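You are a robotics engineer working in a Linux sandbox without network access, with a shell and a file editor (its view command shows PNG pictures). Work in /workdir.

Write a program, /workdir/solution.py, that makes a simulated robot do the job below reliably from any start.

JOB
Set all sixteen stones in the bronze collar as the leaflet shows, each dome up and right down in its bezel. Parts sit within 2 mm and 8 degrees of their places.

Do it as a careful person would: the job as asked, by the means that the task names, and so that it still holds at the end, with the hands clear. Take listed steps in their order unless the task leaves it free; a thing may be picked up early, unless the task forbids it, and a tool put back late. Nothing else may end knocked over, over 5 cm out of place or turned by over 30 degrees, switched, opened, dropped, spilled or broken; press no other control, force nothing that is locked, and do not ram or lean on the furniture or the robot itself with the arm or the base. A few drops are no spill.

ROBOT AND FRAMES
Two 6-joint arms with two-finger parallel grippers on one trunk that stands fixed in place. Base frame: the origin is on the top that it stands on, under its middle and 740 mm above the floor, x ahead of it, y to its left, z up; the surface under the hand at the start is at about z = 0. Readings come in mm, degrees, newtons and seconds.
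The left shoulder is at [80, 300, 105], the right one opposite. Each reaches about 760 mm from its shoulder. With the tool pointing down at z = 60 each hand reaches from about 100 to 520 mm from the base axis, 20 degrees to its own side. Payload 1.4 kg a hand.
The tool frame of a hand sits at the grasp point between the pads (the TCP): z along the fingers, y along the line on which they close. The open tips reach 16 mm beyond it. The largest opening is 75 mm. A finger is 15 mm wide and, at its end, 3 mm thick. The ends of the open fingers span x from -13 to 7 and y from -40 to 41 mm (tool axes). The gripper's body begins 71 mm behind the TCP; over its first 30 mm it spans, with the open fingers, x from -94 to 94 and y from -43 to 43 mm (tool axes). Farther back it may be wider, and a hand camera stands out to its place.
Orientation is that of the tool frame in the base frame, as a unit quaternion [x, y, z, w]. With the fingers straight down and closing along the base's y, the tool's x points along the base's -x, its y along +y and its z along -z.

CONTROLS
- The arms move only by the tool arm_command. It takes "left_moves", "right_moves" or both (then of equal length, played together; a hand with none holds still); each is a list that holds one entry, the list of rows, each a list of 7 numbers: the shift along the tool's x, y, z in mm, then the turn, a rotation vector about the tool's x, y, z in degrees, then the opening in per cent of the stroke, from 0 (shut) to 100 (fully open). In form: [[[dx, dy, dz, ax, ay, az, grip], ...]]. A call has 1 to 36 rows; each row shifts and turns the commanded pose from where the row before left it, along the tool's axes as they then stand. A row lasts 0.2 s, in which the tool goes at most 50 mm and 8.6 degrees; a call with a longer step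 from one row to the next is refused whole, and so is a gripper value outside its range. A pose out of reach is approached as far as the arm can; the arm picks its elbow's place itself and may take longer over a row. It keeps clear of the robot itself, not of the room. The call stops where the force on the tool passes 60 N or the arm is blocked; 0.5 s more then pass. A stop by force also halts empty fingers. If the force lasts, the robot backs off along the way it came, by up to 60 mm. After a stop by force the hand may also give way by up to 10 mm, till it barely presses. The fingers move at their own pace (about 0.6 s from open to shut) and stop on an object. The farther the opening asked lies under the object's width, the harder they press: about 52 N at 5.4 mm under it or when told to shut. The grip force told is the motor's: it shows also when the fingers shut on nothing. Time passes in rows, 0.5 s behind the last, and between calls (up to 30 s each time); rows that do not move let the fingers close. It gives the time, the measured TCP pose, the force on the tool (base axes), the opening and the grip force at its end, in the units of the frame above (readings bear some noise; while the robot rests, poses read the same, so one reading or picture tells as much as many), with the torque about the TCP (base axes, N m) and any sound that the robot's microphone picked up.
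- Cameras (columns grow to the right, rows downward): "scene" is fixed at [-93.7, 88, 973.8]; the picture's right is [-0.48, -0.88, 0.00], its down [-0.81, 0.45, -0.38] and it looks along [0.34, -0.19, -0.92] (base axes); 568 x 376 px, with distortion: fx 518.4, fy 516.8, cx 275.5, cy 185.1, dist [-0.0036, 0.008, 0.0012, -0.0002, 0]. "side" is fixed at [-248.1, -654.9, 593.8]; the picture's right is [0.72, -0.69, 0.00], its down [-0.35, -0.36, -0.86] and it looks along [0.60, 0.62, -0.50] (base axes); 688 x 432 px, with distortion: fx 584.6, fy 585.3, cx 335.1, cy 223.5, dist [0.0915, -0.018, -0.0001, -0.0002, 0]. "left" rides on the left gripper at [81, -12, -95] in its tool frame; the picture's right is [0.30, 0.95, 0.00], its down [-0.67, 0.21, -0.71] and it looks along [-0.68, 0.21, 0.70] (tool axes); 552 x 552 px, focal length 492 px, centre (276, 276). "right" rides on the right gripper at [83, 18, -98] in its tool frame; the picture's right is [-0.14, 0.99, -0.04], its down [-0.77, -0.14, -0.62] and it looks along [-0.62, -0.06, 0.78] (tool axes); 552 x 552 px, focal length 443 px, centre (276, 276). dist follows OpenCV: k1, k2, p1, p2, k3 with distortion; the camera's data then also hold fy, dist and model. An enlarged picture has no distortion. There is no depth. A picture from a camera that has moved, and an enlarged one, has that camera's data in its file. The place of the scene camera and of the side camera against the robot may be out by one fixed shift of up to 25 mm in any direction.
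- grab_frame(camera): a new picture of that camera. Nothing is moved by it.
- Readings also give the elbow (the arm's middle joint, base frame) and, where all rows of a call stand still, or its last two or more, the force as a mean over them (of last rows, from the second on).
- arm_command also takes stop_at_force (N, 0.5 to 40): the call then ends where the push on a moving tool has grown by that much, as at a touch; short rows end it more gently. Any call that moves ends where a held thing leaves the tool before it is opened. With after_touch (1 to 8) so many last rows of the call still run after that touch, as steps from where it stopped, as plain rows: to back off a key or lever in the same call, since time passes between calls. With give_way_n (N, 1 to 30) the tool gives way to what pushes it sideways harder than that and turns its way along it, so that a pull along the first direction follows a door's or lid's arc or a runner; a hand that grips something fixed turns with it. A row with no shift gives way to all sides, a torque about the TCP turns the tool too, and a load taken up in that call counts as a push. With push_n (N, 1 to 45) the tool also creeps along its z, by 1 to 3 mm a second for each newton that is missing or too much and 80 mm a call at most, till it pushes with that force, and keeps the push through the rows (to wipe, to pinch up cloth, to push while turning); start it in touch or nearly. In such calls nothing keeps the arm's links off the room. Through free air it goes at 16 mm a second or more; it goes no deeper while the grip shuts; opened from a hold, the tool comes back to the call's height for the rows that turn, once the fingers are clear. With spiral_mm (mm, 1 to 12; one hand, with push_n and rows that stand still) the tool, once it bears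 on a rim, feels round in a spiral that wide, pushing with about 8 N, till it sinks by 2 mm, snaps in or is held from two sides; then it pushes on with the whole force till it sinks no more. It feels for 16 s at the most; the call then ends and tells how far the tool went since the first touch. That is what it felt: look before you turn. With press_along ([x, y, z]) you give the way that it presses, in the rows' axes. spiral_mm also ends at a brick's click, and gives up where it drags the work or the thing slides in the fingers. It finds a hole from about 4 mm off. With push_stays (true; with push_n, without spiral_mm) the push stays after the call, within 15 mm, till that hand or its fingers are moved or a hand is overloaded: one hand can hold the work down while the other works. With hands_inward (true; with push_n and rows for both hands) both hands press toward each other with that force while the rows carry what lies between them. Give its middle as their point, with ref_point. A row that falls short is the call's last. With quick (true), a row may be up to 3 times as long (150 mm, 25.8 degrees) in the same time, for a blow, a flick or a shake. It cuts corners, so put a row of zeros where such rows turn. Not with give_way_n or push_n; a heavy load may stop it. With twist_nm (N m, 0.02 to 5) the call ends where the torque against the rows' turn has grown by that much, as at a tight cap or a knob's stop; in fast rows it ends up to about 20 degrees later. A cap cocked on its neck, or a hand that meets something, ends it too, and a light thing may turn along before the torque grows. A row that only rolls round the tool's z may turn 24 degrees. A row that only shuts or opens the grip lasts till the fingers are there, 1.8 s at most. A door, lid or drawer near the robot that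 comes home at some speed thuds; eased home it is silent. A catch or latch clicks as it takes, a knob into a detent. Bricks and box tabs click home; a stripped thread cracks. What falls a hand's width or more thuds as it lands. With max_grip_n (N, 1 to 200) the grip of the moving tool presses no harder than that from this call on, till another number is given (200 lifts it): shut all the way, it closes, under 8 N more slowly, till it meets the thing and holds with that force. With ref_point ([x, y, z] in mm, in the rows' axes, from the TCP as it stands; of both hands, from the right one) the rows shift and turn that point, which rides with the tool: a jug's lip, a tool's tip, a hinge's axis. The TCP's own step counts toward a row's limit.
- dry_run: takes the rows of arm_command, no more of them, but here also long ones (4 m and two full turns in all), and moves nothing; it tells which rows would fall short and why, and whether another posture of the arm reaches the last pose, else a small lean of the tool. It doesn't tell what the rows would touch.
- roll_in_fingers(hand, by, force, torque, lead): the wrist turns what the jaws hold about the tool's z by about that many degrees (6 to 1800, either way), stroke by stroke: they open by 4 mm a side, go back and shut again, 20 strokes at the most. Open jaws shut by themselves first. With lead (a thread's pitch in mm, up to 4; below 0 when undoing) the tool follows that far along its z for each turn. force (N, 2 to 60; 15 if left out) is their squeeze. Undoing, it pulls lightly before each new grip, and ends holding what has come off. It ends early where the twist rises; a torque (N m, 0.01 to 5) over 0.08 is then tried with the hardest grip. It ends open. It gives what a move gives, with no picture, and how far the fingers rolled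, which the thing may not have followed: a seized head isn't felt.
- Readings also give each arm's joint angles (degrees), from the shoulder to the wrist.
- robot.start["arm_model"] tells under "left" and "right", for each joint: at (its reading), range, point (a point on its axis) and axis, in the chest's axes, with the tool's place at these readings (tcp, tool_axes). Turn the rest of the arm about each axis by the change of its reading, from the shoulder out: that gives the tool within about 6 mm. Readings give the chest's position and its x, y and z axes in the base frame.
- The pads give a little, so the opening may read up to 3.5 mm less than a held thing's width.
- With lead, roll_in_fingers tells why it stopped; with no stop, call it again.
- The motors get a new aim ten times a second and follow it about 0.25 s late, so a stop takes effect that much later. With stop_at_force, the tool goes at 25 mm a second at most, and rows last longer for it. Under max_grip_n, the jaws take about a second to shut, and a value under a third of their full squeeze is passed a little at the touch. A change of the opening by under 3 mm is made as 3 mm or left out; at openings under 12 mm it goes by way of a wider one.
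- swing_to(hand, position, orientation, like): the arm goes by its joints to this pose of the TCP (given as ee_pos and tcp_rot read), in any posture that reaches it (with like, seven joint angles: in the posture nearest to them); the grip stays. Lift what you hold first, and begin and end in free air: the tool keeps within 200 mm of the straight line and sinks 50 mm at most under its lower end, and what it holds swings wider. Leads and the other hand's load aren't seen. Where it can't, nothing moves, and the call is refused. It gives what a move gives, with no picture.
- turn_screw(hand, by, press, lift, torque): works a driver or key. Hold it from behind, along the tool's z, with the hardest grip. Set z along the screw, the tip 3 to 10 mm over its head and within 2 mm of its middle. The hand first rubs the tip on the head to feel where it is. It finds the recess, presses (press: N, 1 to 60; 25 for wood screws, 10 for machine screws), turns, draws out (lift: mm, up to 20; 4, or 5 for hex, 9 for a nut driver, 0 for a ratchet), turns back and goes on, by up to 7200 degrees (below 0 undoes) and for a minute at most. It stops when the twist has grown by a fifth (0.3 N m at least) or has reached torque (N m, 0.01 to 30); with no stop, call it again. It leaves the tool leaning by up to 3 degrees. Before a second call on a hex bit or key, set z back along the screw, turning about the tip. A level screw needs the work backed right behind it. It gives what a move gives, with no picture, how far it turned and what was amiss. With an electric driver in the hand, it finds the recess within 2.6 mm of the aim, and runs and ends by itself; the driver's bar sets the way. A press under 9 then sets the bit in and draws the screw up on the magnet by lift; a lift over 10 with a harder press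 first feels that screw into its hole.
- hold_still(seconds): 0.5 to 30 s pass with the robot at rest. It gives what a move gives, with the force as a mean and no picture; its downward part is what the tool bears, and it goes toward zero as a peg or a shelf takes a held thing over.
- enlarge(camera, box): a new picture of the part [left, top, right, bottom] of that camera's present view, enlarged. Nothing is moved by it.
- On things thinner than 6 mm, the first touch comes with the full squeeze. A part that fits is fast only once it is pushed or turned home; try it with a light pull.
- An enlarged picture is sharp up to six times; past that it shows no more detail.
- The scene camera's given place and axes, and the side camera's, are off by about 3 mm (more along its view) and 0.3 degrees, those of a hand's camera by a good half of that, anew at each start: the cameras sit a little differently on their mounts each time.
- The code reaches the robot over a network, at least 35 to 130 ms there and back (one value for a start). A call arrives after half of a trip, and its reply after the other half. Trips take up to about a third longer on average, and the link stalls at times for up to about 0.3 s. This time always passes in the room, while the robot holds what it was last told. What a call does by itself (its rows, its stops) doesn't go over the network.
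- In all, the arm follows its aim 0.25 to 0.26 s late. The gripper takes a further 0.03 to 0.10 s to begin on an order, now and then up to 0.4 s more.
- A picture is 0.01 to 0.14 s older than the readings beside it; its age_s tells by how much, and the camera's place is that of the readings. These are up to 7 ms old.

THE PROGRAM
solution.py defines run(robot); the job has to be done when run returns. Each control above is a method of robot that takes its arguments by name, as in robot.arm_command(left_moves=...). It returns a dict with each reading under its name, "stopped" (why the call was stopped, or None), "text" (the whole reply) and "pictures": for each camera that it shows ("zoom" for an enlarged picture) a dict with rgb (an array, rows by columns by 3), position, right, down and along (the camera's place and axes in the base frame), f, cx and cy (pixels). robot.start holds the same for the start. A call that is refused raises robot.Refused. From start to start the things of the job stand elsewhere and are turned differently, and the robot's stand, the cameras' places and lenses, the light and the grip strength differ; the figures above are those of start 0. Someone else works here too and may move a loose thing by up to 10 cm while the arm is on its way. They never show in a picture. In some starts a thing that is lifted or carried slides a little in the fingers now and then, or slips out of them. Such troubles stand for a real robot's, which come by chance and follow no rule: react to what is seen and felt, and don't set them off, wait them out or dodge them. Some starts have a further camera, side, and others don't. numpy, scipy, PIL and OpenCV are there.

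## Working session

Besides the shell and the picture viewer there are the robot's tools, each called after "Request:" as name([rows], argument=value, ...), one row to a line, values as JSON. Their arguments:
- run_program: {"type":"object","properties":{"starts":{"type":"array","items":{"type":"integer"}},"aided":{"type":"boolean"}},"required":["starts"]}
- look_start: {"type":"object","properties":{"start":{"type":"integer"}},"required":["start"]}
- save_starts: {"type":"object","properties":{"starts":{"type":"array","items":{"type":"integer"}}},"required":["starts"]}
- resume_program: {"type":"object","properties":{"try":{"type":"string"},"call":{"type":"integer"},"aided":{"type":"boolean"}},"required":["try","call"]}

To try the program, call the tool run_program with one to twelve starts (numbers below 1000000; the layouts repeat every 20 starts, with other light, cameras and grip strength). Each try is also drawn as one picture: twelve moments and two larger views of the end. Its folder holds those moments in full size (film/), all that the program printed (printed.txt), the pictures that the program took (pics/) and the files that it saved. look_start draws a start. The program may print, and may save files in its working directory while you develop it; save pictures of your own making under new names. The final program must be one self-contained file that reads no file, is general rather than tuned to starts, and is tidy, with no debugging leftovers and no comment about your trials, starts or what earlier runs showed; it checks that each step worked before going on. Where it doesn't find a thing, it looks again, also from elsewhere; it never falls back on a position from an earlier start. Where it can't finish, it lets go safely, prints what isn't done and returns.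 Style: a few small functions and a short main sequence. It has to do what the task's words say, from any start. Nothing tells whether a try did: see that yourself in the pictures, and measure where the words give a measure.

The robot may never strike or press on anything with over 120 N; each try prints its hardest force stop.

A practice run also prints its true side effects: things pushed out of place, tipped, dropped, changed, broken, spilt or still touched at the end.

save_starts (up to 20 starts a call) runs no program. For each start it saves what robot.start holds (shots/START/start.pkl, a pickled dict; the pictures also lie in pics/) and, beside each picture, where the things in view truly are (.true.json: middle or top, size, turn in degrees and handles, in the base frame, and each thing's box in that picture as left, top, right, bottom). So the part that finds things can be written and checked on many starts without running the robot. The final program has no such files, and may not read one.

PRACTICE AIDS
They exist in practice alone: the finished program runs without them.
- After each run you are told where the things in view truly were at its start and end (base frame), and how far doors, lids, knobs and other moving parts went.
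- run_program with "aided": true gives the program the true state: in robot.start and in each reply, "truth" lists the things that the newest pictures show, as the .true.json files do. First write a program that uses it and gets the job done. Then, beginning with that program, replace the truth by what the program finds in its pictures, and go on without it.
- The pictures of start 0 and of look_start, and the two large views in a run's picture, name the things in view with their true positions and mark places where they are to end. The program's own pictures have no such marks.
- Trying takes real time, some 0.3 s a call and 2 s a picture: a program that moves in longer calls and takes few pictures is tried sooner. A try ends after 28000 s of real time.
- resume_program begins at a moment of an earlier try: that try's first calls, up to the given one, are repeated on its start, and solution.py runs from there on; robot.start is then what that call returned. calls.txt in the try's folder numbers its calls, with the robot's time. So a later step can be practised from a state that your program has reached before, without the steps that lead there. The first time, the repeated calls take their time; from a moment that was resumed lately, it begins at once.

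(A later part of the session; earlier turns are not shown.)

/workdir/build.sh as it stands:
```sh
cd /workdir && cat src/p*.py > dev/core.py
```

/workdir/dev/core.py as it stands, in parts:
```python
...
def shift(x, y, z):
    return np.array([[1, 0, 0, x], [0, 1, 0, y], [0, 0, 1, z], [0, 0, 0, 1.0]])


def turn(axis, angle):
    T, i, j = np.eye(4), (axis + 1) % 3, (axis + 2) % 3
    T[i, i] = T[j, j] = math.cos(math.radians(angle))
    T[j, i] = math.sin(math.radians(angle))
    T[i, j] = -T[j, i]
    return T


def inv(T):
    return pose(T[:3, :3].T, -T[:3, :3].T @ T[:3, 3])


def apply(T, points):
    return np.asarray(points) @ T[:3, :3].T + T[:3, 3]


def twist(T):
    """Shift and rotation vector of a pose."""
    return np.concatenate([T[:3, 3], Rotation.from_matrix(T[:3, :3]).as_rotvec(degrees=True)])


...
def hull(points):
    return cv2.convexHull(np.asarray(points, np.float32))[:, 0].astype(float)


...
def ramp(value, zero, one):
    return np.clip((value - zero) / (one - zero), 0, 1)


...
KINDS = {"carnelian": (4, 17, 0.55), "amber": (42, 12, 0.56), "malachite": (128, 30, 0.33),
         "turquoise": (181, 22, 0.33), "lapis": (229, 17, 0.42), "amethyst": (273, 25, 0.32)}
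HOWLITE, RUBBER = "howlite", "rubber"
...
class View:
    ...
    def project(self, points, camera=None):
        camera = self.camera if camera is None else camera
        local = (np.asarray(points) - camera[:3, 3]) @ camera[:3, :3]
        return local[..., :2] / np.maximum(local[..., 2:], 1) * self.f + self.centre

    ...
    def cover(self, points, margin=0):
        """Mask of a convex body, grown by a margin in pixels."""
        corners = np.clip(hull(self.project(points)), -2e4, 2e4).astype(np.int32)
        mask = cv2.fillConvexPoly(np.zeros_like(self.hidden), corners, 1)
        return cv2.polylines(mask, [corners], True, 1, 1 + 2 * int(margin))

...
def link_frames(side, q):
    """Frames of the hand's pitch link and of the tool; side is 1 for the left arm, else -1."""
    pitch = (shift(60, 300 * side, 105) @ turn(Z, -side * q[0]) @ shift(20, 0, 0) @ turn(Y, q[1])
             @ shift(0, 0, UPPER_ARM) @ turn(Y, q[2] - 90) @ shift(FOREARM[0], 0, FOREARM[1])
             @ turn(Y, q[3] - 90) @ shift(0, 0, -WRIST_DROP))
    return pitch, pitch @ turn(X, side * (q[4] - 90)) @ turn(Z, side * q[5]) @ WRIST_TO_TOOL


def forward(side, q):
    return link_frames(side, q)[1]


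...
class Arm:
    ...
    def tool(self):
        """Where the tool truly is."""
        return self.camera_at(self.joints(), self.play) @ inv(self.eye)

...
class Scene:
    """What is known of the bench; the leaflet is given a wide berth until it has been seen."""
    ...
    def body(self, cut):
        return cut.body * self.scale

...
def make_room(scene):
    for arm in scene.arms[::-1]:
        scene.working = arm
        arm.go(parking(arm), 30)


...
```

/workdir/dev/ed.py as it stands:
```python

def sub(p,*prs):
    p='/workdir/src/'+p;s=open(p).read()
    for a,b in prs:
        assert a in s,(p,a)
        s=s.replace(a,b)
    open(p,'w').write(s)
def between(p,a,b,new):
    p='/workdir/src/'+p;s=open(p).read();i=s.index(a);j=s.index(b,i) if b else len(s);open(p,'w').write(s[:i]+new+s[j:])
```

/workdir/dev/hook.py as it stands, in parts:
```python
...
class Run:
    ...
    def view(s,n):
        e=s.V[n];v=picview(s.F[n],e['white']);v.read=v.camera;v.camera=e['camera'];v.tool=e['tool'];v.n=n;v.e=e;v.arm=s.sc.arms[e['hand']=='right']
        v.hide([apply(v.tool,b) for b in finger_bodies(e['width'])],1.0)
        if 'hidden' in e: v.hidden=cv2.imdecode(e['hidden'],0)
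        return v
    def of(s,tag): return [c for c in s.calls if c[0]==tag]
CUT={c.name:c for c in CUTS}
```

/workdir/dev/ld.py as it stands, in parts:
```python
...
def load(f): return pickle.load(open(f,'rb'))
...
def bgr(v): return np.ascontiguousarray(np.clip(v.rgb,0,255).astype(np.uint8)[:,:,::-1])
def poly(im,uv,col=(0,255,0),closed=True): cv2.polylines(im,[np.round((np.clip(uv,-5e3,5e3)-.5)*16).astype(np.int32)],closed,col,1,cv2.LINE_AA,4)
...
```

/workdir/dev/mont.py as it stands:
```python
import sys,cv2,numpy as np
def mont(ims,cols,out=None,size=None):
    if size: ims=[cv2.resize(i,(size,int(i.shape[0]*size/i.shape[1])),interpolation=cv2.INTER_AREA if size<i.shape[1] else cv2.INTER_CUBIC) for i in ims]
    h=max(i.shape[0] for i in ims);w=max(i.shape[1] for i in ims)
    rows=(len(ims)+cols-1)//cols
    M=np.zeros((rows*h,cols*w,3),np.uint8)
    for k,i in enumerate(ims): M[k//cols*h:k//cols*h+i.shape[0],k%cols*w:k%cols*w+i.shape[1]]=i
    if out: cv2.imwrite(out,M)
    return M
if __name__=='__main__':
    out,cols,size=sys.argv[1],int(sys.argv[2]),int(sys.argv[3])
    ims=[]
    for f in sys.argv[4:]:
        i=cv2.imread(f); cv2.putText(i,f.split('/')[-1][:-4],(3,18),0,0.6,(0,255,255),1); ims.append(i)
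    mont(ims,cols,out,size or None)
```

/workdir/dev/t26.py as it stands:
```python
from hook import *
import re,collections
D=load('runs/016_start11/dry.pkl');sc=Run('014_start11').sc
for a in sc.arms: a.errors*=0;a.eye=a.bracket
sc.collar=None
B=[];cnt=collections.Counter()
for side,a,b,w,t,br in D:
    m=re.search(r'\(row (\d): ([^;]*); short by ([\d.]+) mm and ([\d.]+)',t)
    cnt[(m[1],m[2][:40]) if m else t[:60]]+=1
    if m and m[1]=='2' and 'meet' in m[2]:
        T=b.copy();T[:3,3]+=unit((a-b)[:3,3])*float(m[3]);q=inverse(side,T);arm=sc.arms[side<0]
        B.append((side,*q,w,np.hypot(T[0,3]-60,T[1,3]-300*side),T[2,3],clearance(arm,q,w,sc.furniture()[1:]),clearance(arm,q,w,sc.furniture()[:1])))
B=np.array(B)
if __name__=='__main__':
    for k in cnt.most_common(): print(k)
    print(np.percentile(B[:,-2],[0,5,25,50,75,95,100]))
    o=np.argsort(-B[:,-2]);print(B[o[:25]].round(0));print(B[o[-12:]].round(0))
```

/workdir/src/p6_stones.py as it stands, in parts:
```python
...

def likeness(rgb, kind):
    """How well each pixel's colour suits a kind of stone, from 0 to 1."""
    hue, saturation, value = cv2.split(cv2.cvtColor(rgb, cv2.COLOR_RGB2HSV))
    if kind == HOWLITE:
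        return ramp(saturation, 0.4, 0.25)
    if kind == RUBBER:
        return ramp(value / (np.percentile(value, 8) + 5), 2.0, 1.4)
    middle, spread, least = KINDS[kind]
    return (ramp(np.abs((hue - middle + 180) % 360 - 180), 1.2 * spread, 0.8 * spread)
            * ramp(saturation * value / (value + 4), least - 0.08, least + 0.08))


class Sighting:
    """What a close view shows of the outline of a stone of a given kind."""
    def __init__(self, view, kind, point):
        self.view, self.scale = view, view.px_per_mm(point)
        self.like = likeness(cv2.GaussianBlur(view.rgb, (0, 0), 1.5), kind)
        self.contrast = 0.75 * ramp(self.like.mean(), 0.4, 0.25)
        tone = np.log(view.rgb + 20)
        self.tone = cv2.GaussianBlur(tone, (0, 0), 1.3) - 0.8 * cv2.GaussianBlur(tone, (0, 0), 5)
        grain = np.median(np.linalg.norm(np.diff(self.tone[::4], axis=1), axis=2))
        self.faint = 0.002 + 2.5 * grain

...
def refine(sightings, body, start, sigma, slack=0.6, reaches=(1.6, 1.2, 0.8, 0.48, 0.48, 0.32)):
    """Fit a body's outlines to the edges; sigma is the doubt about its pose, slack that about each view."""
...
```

```bash
cd /workdir && cat > dev/t27.py <<'E'
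from t26 import *
from scipy.optimize import least_squares
fr=[link_frames(b[0],b[1:7]) for b in B];Pi=np.array([f[0] for f in fr]);To=np.array([f[1] for f in fr]);W=B[:,7];S=B[:,0]
base=np.array([shift(60,300*s,0) for s in S]);sh=np.array([shift(60,300*b[0],105)@turn(Z,-b[0]*b[1])@shift(20,0,0) for b in B]);up=np.array([s@turn(Y,b[2]) for s,b in zip(sh,B)])
I=lambda F:np.linalg.inv(F);FR=[I(sh),I(up),I(base),I(base),np.tile(np.eye(4),(len(B),1,1)),np.tile(np.eye(4),(len(B),1,1))]
names=['shoulder','upper','plate','column','mastfoot','mast']
b0=np.array([(-62,-46,-110,36,46,36),(-34,-40,0,34,40,264),(-40,-102,-20,40,102,20),(-40,-40,0,40,40,70),(-55,-55,0,55,55,110),(-90,-25,0,25,25,900)],float)
def model(ts,ps_,fs,bx,which=False):
    fin=np.concatenate([np.stack([np.tile(fs[:,0],(len(B),1)),sg*(fs[:,1]+W[:,None]/2),np.tile(fs[:,2],(len(B),1))],-1) for sg in(1,-1)],1)
    L=np.concatenate([np.tile(ts[:,:3],(len(B),1,1)),fin],1)
    Pn=np.concatenate([L@To[:,:3,:3].transpose(0,2,1)+To[:,None,:3,3],ps_[:,:3]@Pi[:,:3,:3].transpose(0,2,1)+Pi[:,None,:3,3]],1);r=np.r_[ts[:,3],fs[:,3],fs[:,3],ps_[:,3]]
    G_=[]
    for F,b in zip(FR,bx):
        o=np.abs(Pn@F[:,:3,:3].transpose(0,2,1)+F[:,None,:3,3]-(b[:3]+b[3:])/2)-(b[3:]-b[:3])/2
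        G_.append(np.linalg.norm(np.maximum(o,0),axis=2)+np.minimum(o.max(2),0)-r)
    G_=np.stack(G_,1).reshape(len(B),-1)
    return (G_.min(1),[(names[i//len(r)],int(i%len(r))) for i in G_.argmin(1)]) if which else G_.min(1)
t0=np.array([(-44,0,-100,50),(20,0,-105,20),(82,0,-97,24),(-44,35,-85,35),(-44,-35,-85,35),(-44,0,-150,40)],float)
p0=np.array([(0,0,0,45),(65,0,0,48),(0,0,74,55)],float)
f0=np.array([(0,2,12,10),(-25,5,-10,10),(-80,20,-55,15),(0,20,-55,15)],float)
x0=np.r_[t0.ravel(),p0.ravel(),f0.ravel(),b0.ravel()];cut=np.cumsum([t0.size,p0.size,f0.size])
def un(x):
    a=np.split(x,cut);return a[0].reshape(-1,4),a[1].reshape(-1,4),a[2].reshape(-1,4),a[3].reshape(-1,6)
best=None;rng=np.random.default_rng(0)
for k in range(4):
    r=least_squares(lambda x:np.r_[model(*un(x)),(x-x0)/12],x0+rng.normal(0,6*(k>0),len(x0)),loss='soft_l1',f_scale=2,max_nfev=40)
    if best is None or r.cost<best.cost: best=r
e,wh=model(*un(best.x),True);print(np.percentile(e,[0,5,25,50,75,95,100]));[print(a.round(0)) for a in un(best.x)];print(collections.Counter(wh).most_common())
print(np.c_[B,e][np.abs(e)>9].round(0))
E
time python dev/t27.py
```

```text
[-17.15  -8.17  -2.47  -0.04   2.69   9.56  26.83]
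[[ -61.    0. -102.    2.]
 [  -1.   19.  -84.  -10.]
 [  62.   17. -111.   -5.]
 [ -41.   32.  -58.   -3.]
 [ -22.  -37.  -60.   -7.]
 [ -79.   -8. -132.   -2.]]
[[ 16.   2.  11.  11.]
 [ 74.  13.  31.  47.]
 [  3. -11.  72.  44.]]
[[ -3.  -3.  11. -23.]
 [-13.  15. -12. -24.]
 [-81.   2. -74. -10.]
 [ -8.  12. -73. -17.]]
[[ -65.  -34.  -90.   83.   30.   63.]
 [ -38.   19.  -46.   96.   48.  263.]
 [ -40. -138.   -5.   76.  140.   84.]
 [ -39.  -41.    1.   37.   44.   64.]
 [ -58.  -83.   13.   99.   98.  124.]
 [ -91.  -24.    6.   29.   -4.  907.]]
[(('shoulder', 4), 67), (('shoulder', 3), 60), (('upper', 2), 56), (('shoulder', 2), 52), (('shoulder', 13), 24), (('plate', 10), 23), (('shoulder', 9), 20), (('shoulder', 7), 20), (('plate', 6), 19), (('plate', 11), 18), (('plate', 3), 18), (('plate', 4), 17), (('shoulder', 1), 14), (('upper', 4), 13), (('shoulder', 11), 13), (('plate', 7), 13), (('shoulder', 6), 11), (('shoulder', 12), 10), (('upper', 8), 10), (('shoulder', 10), 9), (('upper', 3), 8), (('shoulder', 8), 6), (('shoulder', 5), 5), (('mastfoot', 15), 4), (('upper', 1), 4), (('shoulder', 0), 4), (('upper', 0), 3), (('plate', 2), 3), (('upper', 5), 2), (('plate', 8), 2), (('mastfoot', 3), 2), (('mastfoot', 12), 2), (('plate', 12), 2), (('mastfoot', 8), 2), (('mast', 15), 2), (('upper', 6), 2), (('mastfoot', 4), 2), (('mastfoot', 7), 1), (('mastfoot', 5), 1), (('upper', 7), 1), (('mastfoot', 2), 1), (('mastfoot', 13), 1), (('mastfoot', 6), 1), (('mastfoot', 0), 1), (('mastfoot', 11), 1)]
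[[  -1.   60.  -27.  151.   48.   90.   97.   27.  179.   14.    1.   49.   -9.]
 [  -1.  -32.  -21.  146.   58.   90.  -35.   27.  115.   21.  -12.  -12.   14.]
 [  -1.   54.  -17.  143.   60.   90.   94.   75.  161.   23.    5.   29.  -12.]
 [  -1.   73.  -25.  147.   48.   90.  -36.   75.  155.   22.   -9.   -9.   15.]
 [  -1.   40.  -51.  160.   52.   90.   51.   27.  126.   14.   -2.   -2.  -10.]
 [  -1.   50.  -32.  148.   57.   77.  -80.   27.  147.   29.   32.   35.   11.]
 [  -1.   18.  -15.  142.   64.   90.   53.   27.  114.   28.   21.   21.    9.]
 [  -1.   34.  -24.  139.   79.  117.  -67.   27.  145.  103.   14.   14.   10.]
 [  -1.  -36.   -2.  133.   74.   90.  -73.   27.  129.   41.   21.   44.   14.]
 [  -1.   -3.  -44.  132.   70.   90.  -10.   75.  128.  124.   -4.   -4.   26.]
 [  -1.   51.  -32.  155.   36.   71.   14.   27.  171.   17.   -4.   -4.   15.]
 [  -1.    4.    1.  137.   78.   73.   99.   27.  143.   45.   21.   21.   15.]
 [  -1.   65.   -4.  131.   76.  103.  105.   75.  151.   39.  -13.   35.  -10.]
 [  -1.   42.  -26.  150.   43.   90.  -31.   75.  159.   12.  -19.  -19.   11.]
 [  -1.  -10.  -56.  163.   51.   90.  -94.   27.  151.   15.   -8.   -8.  -10.]
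 [  -1.  -24.  -25.  149.   57.   94. -113.   27.  165.   18.   24.   24.   13.]
 [  -1.   16.  -27.  132.   70.   90.  -13.   27.  128.   89.   -5.   -5.   27.]
 [  -1.  -25.    4.  132.   79.   90.  -65.   27.  107.   47.   19.   19.    9.]
 [  -1.   57.   16.  128.   73.   90.  -41.   75.  118.   26.    7.   24.  -10.]
 [  -1.   54.  -43.  159.   42.   90.  103.   27.  189.   25.   18.   23.  -12.]
 [  -1.   72.  -17.  144.   50.   90.  -30.   75.  148.   15.  -15.  -15.   10.]
 [  -1.  -15.  -30.  150.   45.   90.  -34.   27.  156.   20.  -16.  -16.   16.]
 [  -1.   17.  -17.  130.   81.   90.   47.   27.  108.   90.   21.   21.   11.]
 [  -1.    4.  -25.  144.   62.   90.   49.   27.  123.   39.   20.   20.    9.]
 [  -1.  -29.  -46.  159.   51.   90.   53.   75.  128.   13.  -15.  -15.  -14.]
 [  -1.   27.  -35.  129.   79.   90.   -7.   27.  102.  120.   -6.   -6.   19.]
 [  -1.   69.   -3.  141.   68.  115.  -34.   75.  128.   49.   -0.   -0.   -9.]
 [  -1.   56.  -14.  143.   55.   66.  -47.   27.  141.   17.   -5.   -5.    9.]
 [  -1.   15.   -8.  141.   55.   94.   12.   27.  128.   13.  -12.  -12.   -9.]
 [  -1.  -26.  -15.  138.   56.   82.  -23.   75.  157.   37.   -6.   -6.   -9.]
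 [  -1.  -36.  -44.  141.   60.   90.  -31.   75.  147.   90.  -12.  -12.   11.]
 [  -1.   71.  -13.  126.   86.   90.   42.   27.  107.  106.   26.   26.   10.]
 [  -1.   57.  -38.  140.   73.  103.  -80.   75.  142.   92.   -5.   -5.   -9.]
 [  -1.   47.  -43.  151.   55.   90.   49.   27.  141.   42.   17.   17.   10.]
 [  -1.   40.  -28.  152.   53.   90.  -82.   75.  148.   12.   10.   10.   10.]
 [   1.   60.  -28.  145.   60.   90.   91.   27.  164.   42.   22.   44.   12.]
 [   1.   61.    8.  123.   83.   90.   94.   27.  155.   49.  -15.   70.   16.]
 [   1.   50.  -32.  150.   44.   93.   18.   75.  158.   25.  -12.  -12.  -16.]
 [   1.   27.  -30.  143.   64.   81.  -59.   27.  130.   49.   13.   13.    9.]
 [   1.   37.   -1.  141.   66.   90.   12.   75.   79.   22.  -24.  -24.  -13.]
 [   1.  -39.  -25.  139.   68.   90.  -30.   75.  114.   62.  -17.  -17.    9.]
 [   1.   30.  -12.  136.   68.   90.  -27.   75.  113.   48.  -11.  -11.   16.]
 [   1.    6.  -56.  160.   53.   97.  -53.   27.  131.   25.   -5.   -5.  -13.]
 [   1.   29.  -31.  149.   54.  113.   30.   27.  133.   31.  -19.  -19.  -15.]
 [   1.   75.  -25.  150.   37.   83.    9.   75.  180.   15.   -3.   -2.  -17.]
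 [   1.   75.  -27.  142.   49.   83.  -28.   75.  175.   45.   -4.   -4.   15.]
 [   1.   81.  -26.  128.   82.   90.   35.   27.  104.  111.   20.   20.   16.]
 [   1.   63.  -28.  133.   77.   90.    4.   27.   99.   95.  -11.  -11.   14.]
 [   1.  -13.    2.  141.   73.   90.   89.   75.   93.   15.  -14.  -14.  -10.]
 [   1.   52.  -11.  130.   84.   90.    3.   75.   81.   94.  -10.  -10.   10.]
 [   1.   37.  -14.  146.   37.  115.  -13.   27.  196.   18.    5.    5.   16.]
 [   1.   78.  -15.  138.   56.   90.    4.   75.  154.   37.   -8.   -4.  -12.]
 [   1.  -29.  -27.  146.   54.   90.  -35.   75.  139.   29.  -18.  -18.   20.]
 [   1.   77.  -31.  143.   62.   90.   17.   75.  114.   49.  -15.  -15.  -10.]
 [   1.  -16.  -37.  154.   40.   63.  -38.   75.  174.   28.   -9.   -9.   14.]
 [   1.   10.  -36.  149.   62.   90.   21.   75.   94.   34.  -11.  -11.  -12.]
 [   1.  -32.   -2.  141.   64.   90.   15.   27.   83.   17.  -18.  -18.  -17.]]
real	1m4.996s
user	1m16.775s
sys	0m3.113s
```

```bash
cd /workdir && cat > solution.py <<'E'
import sys,os
sys.path.insert(0,'/workdir/dev')
from ld import *
def run(robot):
    d=os.getcwd();os.chdir('/workdir');from t26 import B;os.chdir(d)
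    sc=Scene(robot);make_room(sc);out=[]
    for b in B[::8]:
        arm=sc.arms[int(b[0]<0)];T=forward(b[0],b[1:7]);u=(turn(Z,-b[0]*b[1]))[:3,0]
        for k in(6,-10):
            t=robot.dry_run(**{arm.hand+'_moves':[[[*map(float,twist(inv(arm.aim)@shift(*k*u)@T)),100*b[7]/75]]]})
            out.append((k,t['text']))
    pickle.dump(out,open('dry.pkl','wb'))
E
```

```text
(no output)
```

Request:
resume_program(try="016_start11", call=0)

```text
refused: call: 1 to 706 in that try
```

```bash
cd /workdir && python -c "
import pickle,re,collections,glob
D=pickle.load(open(sorted(glob.glob('runs/*/dry.pkl'))[-1],'rb'))
for k in collections.Counter((k,re.sub(r'-?[\d.]+','N',t)) for k,t in D).most_common(14): print(k)"
```

```text
Traceback (most recent call last):
  File "<string>", line 4, in <module>
    for k in collections.Counter((k,re.sub(r'-?[\d.]+','N',t)) for k,t in D).most_common(14): print(k)
             ~~~~~~~~~~~~~~~~~~~^^^^^^^^^^^^^^^^^^^^^^^^^^^^^^^^^^^^^^^^^^^^
  File "<string>", line 4, in <genexpr>
    for k in collections.Counter((k,re.sub(r'-?[\d.]+','N',t)) for k,t in D).most_common(14): print(k)
                                                                   ^^^
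ValueError: too many values to unpack (expected 2)
```

Request:
resume_program(try="016_start11", call=1)

```text
start 11: the program crashed; ended at 2 s after 0 calls; force stops 0; side effects: none; picture: runs/017_start11/film.png
truly, at the start (base frame, mm): collar setting block middle [251.0, -7.0, 16.0], turned -97.0 degrees; amethyst oval middle [322.0, -224.0, 15.0], turned -165.0 degrees; carnelian oval middle [259.0, -171.0, 6.0], turned 99.0 degrees; malachite drop middle [169.0, -266.0, 15.0], turned -143.0 degrees; turquoise drop middle [214.0, -280.0, 15.0], turned 23.0 degrees; large lapis drop middle [340.0, 205.0, 15.0], turned -167.0 degrees; turquoise drop middle [265.0, 327.0, 5.0], turned -18.0 degrees; malachite drop middle [132.0, -208.0, 5.0], turned 55.0 degrees; carnelian oval middle [219.0, 337.0, 5.0], turned 14.0 degrees; amethyst oval middle [403.0, 285.0, 15.0], turned 71.0 degrees; malachite cabochon middle [197.0, -165.0, 5.0], turned 170.0 degrees; lapis square middle [370.0, -183.0, 5.0], turned -12.0 degrees; amber square middle [384.0, 270.0, 15.0], turned 142.0 degrees; howlite hexagon middle [307.0, -314.0, 15.0], turned 142.0 degrees; amber square middle [204.0, 242.0, 15.0], turned 106.0 degrees; lapis square middle [226.0, 215.0, 15.0], turned -28.0 degrees
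truly, at the end (base frame, mm): collar setting block middle [251.0, -7.0, 16.0], turned -97.0 degrees; amethyst oval middle [322.0, -224.0, 15.0], turned -165.0 degrees; carnelian oval middle [259.0, -171.0, 6.0], turned 99.0 degrees; malachite drop middle [169.0, -266.0, 15.0], turned -143.0 degrees; turquoise drop middle [214.0, -280.0, 15.0], turned 23.0 degrees; large lapis drop middle [340.0, 205.0, 15.0], turned -167.0 degrees; turquoise drop middle [265.0, 327.0, 5.0], turned -18.0 degrees; malachite drop middle [132.0, -208.0, 5.0], turned 55.0 degrees; carnelian oval middle [219.0, 337.0, 5.0], turned 14.0 degrees; amethyst oval middle [403.0, 285.0, 15.0], turned 71.0 degrees; malachite cabochon middle [197.0, -165.0, 5.0], turned 170.0 degrees; lapis square middle [370.0, -183.0, 5.0], turned -12.0 degrees; amber square middle [384.0, 270.0, 15.0], turned 142.0 degrees; howlite hexagon middle [307.0, -314.0, 15.0], turned 142.0 degrees; amber square middle [204.0, 242.0, 15.0], turned 106.0 degrees; lapis square middle [226.0, 215.0, 15.0], turned -28.0 degrees
Traceback (most recent call last):
  File "solution.py", line 6, in run
    sc=Scene(robot);make_room(sc);out=[]
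  File "/workdir/dev/core.py", line 610, in __init__
    self.arms = [Arm(robot, "left"), Arm(robot, "right")]
                 ~~~^^^^^^^^^^^^^^^
  File "/workdir/dev/core.py", line 333, in __init__
    picture = robot.start["pictures"][hand]
              ~~~~~~~~~~~~~~~~~~~~~~~^^^^^^
KeyError: 'left'
```

```bash
cd /workdir && python -c "
import pickle,re,collections,glob
D=pickle.load(open(sorted(glob.glob('runs/*/dry.pkl'))[-1],'rb'))
for k in collections.Counter((k,re.sub(r'-?[\d.]+','N',t)) for k,t in D).most_common(14): print(k)" 2>&1 | tail -14
```

```text
Traceback (most recent call last):
  File "<string>", line 4, in <module>
    for k in collections.Counter((k,re.sub(r'-?[\d.]+','N',t)) for k,t in D).most_common(14): print(k)
             ~~~~~~~~~~~~~~~~~~~^^^^^^^^^^^^^^^^^^^^^^^^^^^^^^^^^^^^^^^^^^^^
  File "<string>", line 4, in <genexpr>
    for k in collections.Counter((k,re.sub(r'-?[\d.]+','N',t)) for k,t in D).most_common(14): print(k)
                                                                   ^^^
ValueError: too many values to unpack (expected 2)
```

Request:
run_program(starts=[11], aided=true)

```text
start 11: the program ran to its end; ended at 12 s after 140 calls; force stops 0; side effects: none; picture: runs/018_start11/film.png
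truly, at the start (base frame, mm): collar setting block middle [251.0, -7.0, 16.0], turned -97.0 degrees; amethyst oval middle [322.0, -224.0, 15.0], turned -165.0 degrees; carnelian oval middle [259.0, -171.0, 6.0], turned 99.0 degrees; malachite drop middle [169.0, -266.0, 15.0], turned -143.0 degrees; turquoise drop middle [214.0, -280.0, 15.0], turned 23.0 degrees; large lapis drop middle [340.0, 205.0, 15.0], turned -167.0 degrees; turquoise drop middle [265.0, 327.0, 5.0], turned -18.0 degrees; malachite drop middle [132.0, -208.0, 5.0], turned 55.0 degrees; carnelian oval middle [219.0, 337.0, 5.0], turned 14.0 degrees; amethyst oval middle [403.0, 285.0, 15.0], turned 71.0 degrees; malachite cabochon middle [197.0, -165.0, 5.0], turned 170.0 degrees; lapis square middle [370.0, -183.0, 5.0], turned -12.0 degrees; amber square middle [384.0, 270.0, 15.0], turned 142.0 degrees; howlite hexagon middle [307.0, -314.0, 15.0], turned 142.0 degrees; amber square middle [204.0, 242.0, 15.0], turned 106.0 degrees; lapis square middle [226.0, 215.0, 15.0], turned -28.0 degrees
truly, at the end (base frame, mm): collar setting block middle [251.0, -7.0, 16.0], turned -97.0 degrees; amethyst oval middle [322.0, -224.0, 15.0], turned -165.0 degrees; carnelian oval middle [259.0, -171.0, 6.0], turned 99.0 degrees; malachite drop middle [169.0, -266.0, 15.0], turned -143.0 degrees; turquoise drop middle [214.0, -280.0, 15.0], turned 23.0 degrees; large lapis drop middle [340.0, 205.0, 15.0], turned -167.0 degrees; turquoise drop middle [265.0, 327.0, 5.0], turned -18.0 degrees; malachite drop middle [132.0, -208.0, 5.0], turned 55.0 degrees; carnelian oval middle [219.0, 337.0, 5.0], turned 14.0 degrees; amethyst oval middle [403.0, 285.0, 15.0], turned 71.0 degrees; malachite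 cabochon middle [197.0, -165.0, 5.0], turned 170.0 degrees; lapis square middle [370.0, -183.0, 5.0], turned -12.0 degrees; amber square middle [384.0, 270.0, 15.0], turned 142.0 degrees; howlite hexagon middle [307.0, -314.0, 15.0], turned 142.0 degrees; amber square middle [204.0, 242.0, 15.0], turned 106.0 degrees; lapis square middle [226.0, 215.0, 15.0], turned -28.0 degrees
```

```bash
cd /workdir && python -c "
import pickle,re,collections,glob
D=pickle.load(open(sorted(glob.glob('runs/*/dry.pkl'))[-1],'rb'))
for k in collections.Counter((k,re.sub(r'-?[\d.]+','N',t)) for k,t in D).most_common(14): print(k)" 2>&1 | tail -14
```

```text
((6, 'every row is in reach'), 44)
((-10, "right hand would fall short: row N (row N: the arm would meet the robot's body; short by N mm and N degrees; no clear posture reaches the last pose from here; it does with the tool turned by [N, N, N] degrees about the base axes)"), 44)
((6, "right hand would fall short: row N (row N: the arm would meet the robot's body; short by N mm and N degrees; another posture of the arm reaches the last pose)"), 19)
((-10, "left hand would fall short: row N (row N: the arm would meet the robot's body; short by N mm and N degrees; no clear posture reaches the last pose from here; it does with the tool turned by [N, N, N] degrees about the base axes)"), 14)
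((-10, "right hand would fall short: row N (row N: the arm would meet the robot's body; short by N mm and N degrees; no clear posture reaches the last pose from here)"), 5)
((-10, "left hand would fall short: row N (row N: the arm would meet the robot's body; short by N mm and N degrees; no clear posture reaches the last pose from here)"), 5)
((6, "left hand would fall short: row N (row N: the arm would meet the robot's body; short by N mm and N degrees; another posture of the arm reaches the last pose)"), 4)
((6, "right hand would fall short: row N (row N: the arm would meet the robot's body; short by N mm and N degrees; no clear posture reaches the last pose from here; it does with the tool turned by [N, N, N] degrees about the base axes)"), 1)
((6, 'right hand would fall short: row N (row N: joint N at its end (N is at the shoulder); short by N mm and N degrees; another posture of the arm reaches the last pose)'), 1)
((-10, 'right hand would fall short: row N (row N: joint N at its end (N is at the shoulder); short by N mm and N degrees; no clear posture reaches the last pose from here; it does with the tool turned by [N, N, N] degrees about the base axes)'), 1)
```

```bash
cd /workdir && cat > dev/show.py <<'E'
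from hook import *
ims=[]
size=int(sys.argv[1])
for a in sys.argv[2:]:
    if 'start' in a: r=Run(a);continue
    n=int(a);v=r.view(n);im=bgr(v)
    for c in r.calls:
        if c[0]=='spot' and c[1]==n: poly(im,hull(v.project(apply(v.tool@c[3][3],r.sc.body(CUT[c[3][1]])))),(255,0,255))
        if c[0]=='seated' and c[1]==n: poly(im,hull(v.project(apply(c[3][2],r.sc.body(CUT[c[3][1]])))),(255,0,255))
        if c[0]=='inspect' and n in c[3][2] and c[3][3]:
            k=max(c[3][3],key=lambda k:c[3][3][k][0]);poly(im,hull(v.project(apply(c[3][3][k][1],r.sc.body(CUT[k])))),(255,0,255))
    cv2.drawContours(im,cv2.findContours(v.hidden,1,2)[0],-1,(0,255,0),1)
    im=cv2.resize(im,(size,size),interpolation=cv2.INTER_AREA);cv2.putText(im,a,(3,14),0,.5,(0,255,255),1);ims.append(im)
mont(ims,min(len(ims),1600//size),'out/show.jpg')
E
python dev/show.py 400 014_start11 480 501 1298 014_start2 934; grep "spot lying" runs/014*/log.txt | awk '{print $7}' | sort | head -8 | tr '\n' ' '
```

```text
0.01 0.22 0.44 0.45 0.46 0.51 0.52 0.53 Traceback (most recent call last):
  File "/workdir/dev/show.py", line 6, in <module>
    n=int(a);v=r.view(n);im=bgr(v)
               ~~~~~~^^^
  File "/workdir/dev/hook.py", line 131, in view
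    e=s.V[n];v=picview(s.F[n],e['white']);v.read=v.camera;v.camera=e['camera'];v.tool=e['tool'];v.n=n;v.e=e;v.arm=s.sc.arms[e['hand']=='right']
      ~~~^^^
KeyError: 480
```

View /workdir/out/show.jpg

```text
The path /workdir/out/show.jpg does not exist. Please provide a valid path.
```

```bash
cd /workdir && sed -i 's/n=int(a);v=r.view(n)/n=int(a)+1;v=r.view(n)/' dev/show.py && grep -n "spot lying" runs/014_start11/log.txt | sed -n 3p && python dev/show.py 400 014_start11 480 $(grep "spot lying" runs/014_start11/log.txt | sed -n 3p | awk '{print $1}') 1298 014_start2 934; ls -la out/show.jpg
```

```text
49: 500  977  116    spot lying 0.51 seen 1.00 [ 0.3 -0.3 37.4] d [-0.3 -1.  -0. ] [0. 0. 0.]
-rw-r--r-- 1 agent agent 138805 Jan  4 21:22 out/show.jpg
```

View /workdir/out/show.jpg

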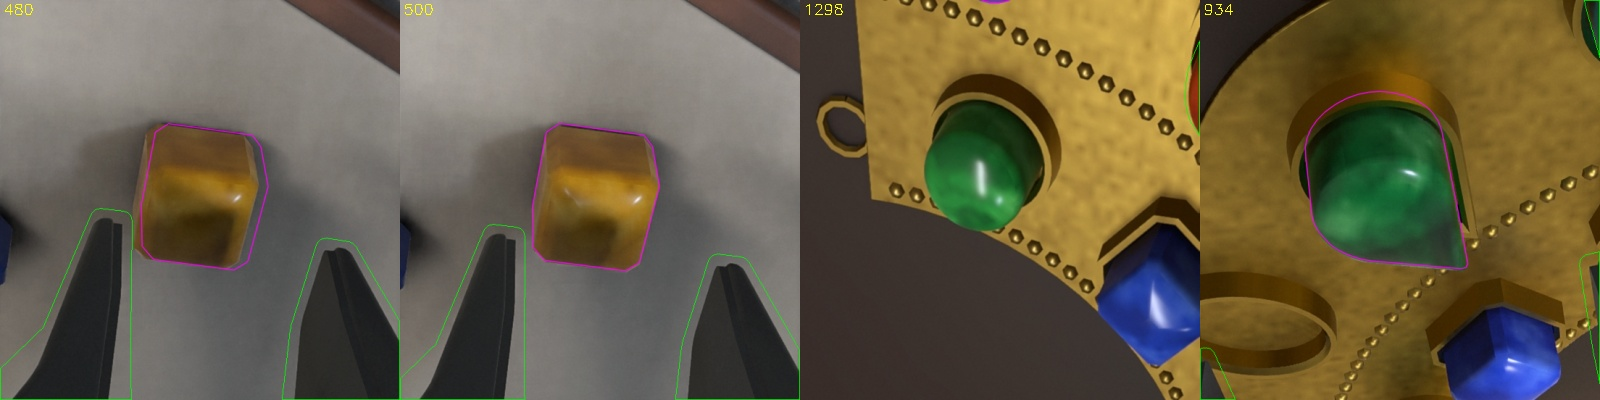

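```bash
cd /workdir && cat > dev/reg.py <<'E'
from hook import *
import collections
def regress(names,show=True):
    R=collections.defaultdict(list)
    for name in names:
        r=Run(name);sc=r.sc
        for c in r.of('spot'):
            k,cn,e,T,s,held=c[3]
            if s<.1 or held and c[1]%3: continue
            v=r.view(c[1]);T=v.tool@T;R['held' if held else 'lying',k].append(refine([Sighting(v,k,T[:3,3])],sc.body(CUT[cn]),T,(1,1,.4,1,1,2),.01).score)
        for c in r.of('seated'):
            k,cn,T,s,ok=c[3]
            if s<.1: continue
            v=r.view(c[1]);S=Sighting(v,k,T[:3,3]);b=sc.body(CUT[cn])
            w,t=(v.cover(apply(T,np.maximum(b,(-99,-99,z))),2*S.scale) for z in(-99,1));v.hidden|=w&~t
            R['seated',k].append(refine([S],b,T,(.6,.6,.6,2,2,2),.01).score)
        for c in r.of('inspect')[:40]:
            k,p,ns,F,ok=c[3]
            if not F: continue
            cn=max(F,key=lambda k:F[k][0]);T=F[cn][1]
            R['true' if ok else 'false',k].append(refine([Sighting(r.view(n),k,p) for n in ns],sc.body(CUT[cn]),T,[1]*6).score)
    for t in('lying','held','seated','true','false'):
        print('%-6s'%t,' '.join('%s %.2f/%.2f'%(k[:3],(max if t=='false' else min)(R[t,k]),np.median(R[t,k])) for k in(*KINDS,HOWLITE) if R[t,k]))
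if __name__=='__main__': regress(sys.argv[1:])
E
python dev/reg.py 014_start2 014_start11; cp -r src bak/src2; cat > /tmp/e.py <<'E'
import sys;sys.path.insert(0,'dev')
from ed import *
sub('p6_stones.py',('''def likeness(rgb, kind):
    """How well each pixel's colour suits a kind of stone, from 0 to 1."""''','''def likeness(rgb, kind, lenient=False):
    """How well each pixel's colour suits a kind of stone, from 0 to 1; lenient as far as the background allows."""'''),
('''    return (ramp(np.abs((hue - middle + 180) % 360 - 180), 1.2 * spread, 0.8 * spread)
            * ramp(saturation * value / (value + 4), least - 0.08, least + 0.08))
''','''    suits = ramp(np.abs((hue - middle + 180) % 360 - 180), (1.2 + 0.6 * lenient) * spread, 0.8 * spread)
    saturation *= value / (value + 4)
    if lenient:
        least = np.clip(np.percentile(saturation * suits, 60) + 0.14, least / 2, least)
    return suits * ramp(saturation, least - 0.08, least + 0.08)
'''),("(0, 0), 1.5), kind)\n","(0, 0), 1.5), kind, lenient=True)\n"))
E
python /tmp/e.py; sh build.sh;  python dev/reg.py 014_start2 014_start11
```

```text
lying  car 0.50/0.58 amb 0.23/0.56 mal 0.43/0.60 tur 0.46/0.64 lap 0.57/0.68 ame 0.58/0.65 how 0.94/0.94
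held   car 0.51/0.60 amb 0.62/0.68 mal 0.19/0.59 tur 0.39/0.67 lap 0.40/0.64 ame 0.57/0.73 how 0.44/0.72
seated car 0.48/0.62 amb 0.55/0.77 mal 0.41/0.68 tur 0.66/0.86 lap 0.56/0.78 ame 0.56/0.84 how 0.80/0.91
true   car 0.59/0.64 amb 0.40/0.62 mal 0.59/0.65 tur 0.67/0.70 lap 0.62/0.69 ame 0.61/0.68 how 0.77/0.78
false  amb 0.32/0.25 mal 0.11/0.11 how 0.32/0.27
lying  car 0.61/0.70 amb 0.72/0.75 mal 0.51/0.70 tur 0.63/0.68 lap 0.55/0.75 ame 0.66/0.74 how 0.94/0.94
held   car 0.64/0.68 amb 0.62/0.68 mal 0.00/0.70 tur 0.57/0.83 lap 0.49/0.83 ame 0.65/0.80 how 0.44/0.72
seated car 0.39/0.57 amb 0.55/0.77 mal 0.50/0.70 tur 0.66/0.86 lap 0.66/0.78 ame 0.61/0.84 how 0.80/0.91
true   car 0.65/0.70 amb 0.47/0.78 mal 0.65/0.71 tur 0.71/0.74 lap 0.71/0.79 ame 0.67/0.74 how 0.77/0.78
false  amb 0.35/0.25 mal 0.11/0.11 how 0.32/0.27
```

```bash
cd /workdir && sed -i 's/(1.2 + 0.6 \* lenient) \* spread/1.2 * spread/' src/p6_stones.py; sh build.sh;  python dev/reg.py 014_start2 014_start11; grep "spot held" runs/014*/log.txt | awk '$7<0.5' | tr -s ' ' | cut -c1-130
```

```text
lying  car 0.54/0.70 amb 0.70/0.74 mal 0.51/0.70 tur 0.63/0.68 lap 0.55/0.75 ame 0.66/0.74 how 0.94/0.94
held   car 0.55/0.70 amb 0.62/0.68 mal 0.03/0.70 tur 0.57/0.83 lap 0.49/0.83 ame 0.65/0.80 how 0.44/0.72
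seated car 0.37/0.57 amb 0.55/0.77 mal 0.48/0.68 tur 0.67/0.86 lap 0.67/0.78 ame 0.58/0.84 how 0.80/0.91
true   car 0.65/0.71 amb 0.46/0.74 mal 0.63/0.70 tur 0.71/0.75 lap 0.71/0.79 ame 0.67/0.74 how 0.77/0.78
false  amb 0.40/0.25 mal 0.11/0.11 how 0.32/0.27
runs/014_start11/log.txt: 455 906 114 spot held 0.41 seen 0.49 [ 1.2 0.1 14.1] d [0.1 0.1 0.1] [-0. -0. -0.]
runs/014_start11/log.txt: 508 986 117 spot held 0.47 seen 0.41 [ 0.6 -0. 15.3] d [ 0.2 -0. 0.1] [ 0. 0. -0.]
runs/014_start11/log.txt: 512 990 117 spot held 0.49 seen 0.41 [ 0.6 -0. 15.3] d [ 0. -0. 0.] [ 0. -0. -0.]
runs/014_start11/log.txt: 665 1180 121 spot held 0.18 seen 0.36 [ 0.3 0. 12. ] d [-0. 0. -0.] [ 0. -0. 0.]
runs/014_start11/log.txt: 827 1418 132 spot held 0.48 seen 0.60 [-2.9 1.1 15.7] d [ 0.5 -0. 0.3] [0. 0. 0.]
runs/014_start2/log.txt: 627 1136 137 spot held 0.49 seen 0.46 [ 0.4 -0. 16.8] d [ 0.1 -0. 0. ] [ 0. 0. -0.]
runs/014_start2/log.txt: 662 1176 138 spot held 0.40 seen 0.47 [ 0.3 -0. 16.7] d [-0.1 -0. -0. ] [ 0. -0. -0.]
runs/014_start2/log.txt: 726 1256 140 spot held 0.36 seen 0.49 [ 0.6 0. 15.8] d [0. 0. 0.1] [ 0. -0. 0.]
runs/014_start2/log.txt: 731 1260 140 spot held 0.49 seen 0.47 [ 0.6 -0. 15.7] d [-0. -0. -0.] [0. 0. 0.]
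runs/014_start2/log.txt: 823 1371 141 spot held 0.44 seen 0.51 [-4. -0.9 15.7] d [-1. 0.1 0.2] [-0. 12. -2.]
runs/014_start2/log.txt: 827 1380 142 spot held 0.29 seen 0.53 [-4.2 -0.8 15.6] d [-0.1 0. -0.1] [-0. -0. -0.]
runs/014_start2/log.txt: 832 1384 142 spot held 0.30 seen 0.53 [-4. -0.9 15.7] d [-0. 0. 0.] [-0. -0. -0.]
runs/014_start2/log.txt: 843 1394 142 spot held 0.32 seen 0.53 [-4.1 -0.8 15.7] d [-0.1 0. 0. ] [-0. 0. -0.]
runs/014_start2/log.txt: 854 1404 142 spot held 0.30 seen 0.53 [-4.1 -0.9 15.7] d [-0. 0. -0.] [-0. -0. 0.]
runs/014_start2/log.txt: 877 1429 142 spot held 0.46 seen 0.59 [ 4.9 -1.1 15.3] d [ 0.1 -0.1 0.1] [ 0. 0. -1.]
runs/014_start2/log.txt: 914 1468 143 spot held 0.41 seen 0.54 [-0.9 2. 17.5] d [0.9 0. 0.5] [-0. -0. -0.]
```

```bash
cd /workdir && awk '$1>=808 && $1<=866' runs/014_start2/log.txt | tr -s ' '; python dev/show.py 400 014_start11 455 665 014_start2 726 823 827 854 877 $(grep "seated carne" runs/014_start2/log.txt | sort -k6 | head -1 | awk '{print $1}')
```

```text
 812 1356 141 collar 166 1.14 [-0.03 0.03 -0.39] [-0.05 0.05 0.01]
 813 1356 141 seated turqu-drop 0.73 seen 0.74 [-0.1 0.6 0.5 -0.3 0.5 -0.6]
 813 1356 141 == advance 9 turqu-drop
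 813 1356 141 pick right turqu-drop (239.6 -377.3 14.2 t1 h116) slant 0 w 18 cost 15/11
 816 1364 141 spot lying 0.65 seen 1.00 [-0.4 0.6 36.3] d [2.1 1.1 0.2] [-0. 0. 0.]
 823 1371 141 spot held 0.44 seen 0.51 [-4. -0.9 15.7] d [-1. 0.1 0.2] [-0. 12. -2.]
 823 1371 141 width 17.0
 823 1371 141 set
 826 1380 141 collar 155 1.03 [ 0.38 0.43 -0.25] [0. 0.05 0.01]
 827 1380 142 spot held 0.29 seen 0.53 [-4.2 -0.8 15.6] d [-0.1 0. -0.1] [-0. -0. -0.]
 827 1380 142 tool-goal [-1.56 -1.23 22.56] [0.1 0.2 0.3]
 831 1384 142 collar 140 0.99 [ 0.72 -0.4 -0.33] [ 0.04 0.14 -0.15]
 832 1384 142 spot held 0.30 seen 0.53 [-4. -0.9 15.7] d [-0. 0. 0.] [-0. -0. -0.]
 832 1384 142 tool-goal [-0.05 0.73 7.67] [ 0. -0. -0.]
 842 1394 142 collar 138 0.98 [ 0.17 -0.12 -0.39] [ 0.12 0.12 -0.02]
 843 1394 142 spot held 0.32 seen 0.53 [-4.1 -0.8 15.7] d [-0.1 0. 0. ] [-0. 0. -0.]
 843 1394 142 tool-goal [ 0.74 -0.99 6.21] [ 0.3 -0.1 0.3]
 853 1404 142 collar 139 0.99 [ 0.32 -0.05 -0.44] [ 0.08 0.12 -0.02]
 854 1404 142 spot held 0.30 seen 0.53 [-4.1 -0.9 15.7] d [-0. 0. -0.] [-0. -0. 0.]
 854 1404 142 tool-goal [-0.06 0.33 7.76] [-0. -0.3 -0. ]
 858 1409 142 let_go (270.5 -133.5 36.8 t0 h-70) off [-1.54 -1.22 2.71] [1.6, 0.1, 6.3]
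 864 1415 142 collar 191 1.04 [ 0.21 0.36 -0.26] [0.06 0.13 0.04]
 865 1415 142 seated turqu-drop 0.83 seen 0.65 [-0.2 0.2 0.3 -0.2 0.2 -0.1]
 865 1415 142 == advance 10 malac-drop
 865 1415 142 pick right malac-drop (365.4 -382.4 14.2 t0 h157) slant 0 w 18 cost 14/11
```

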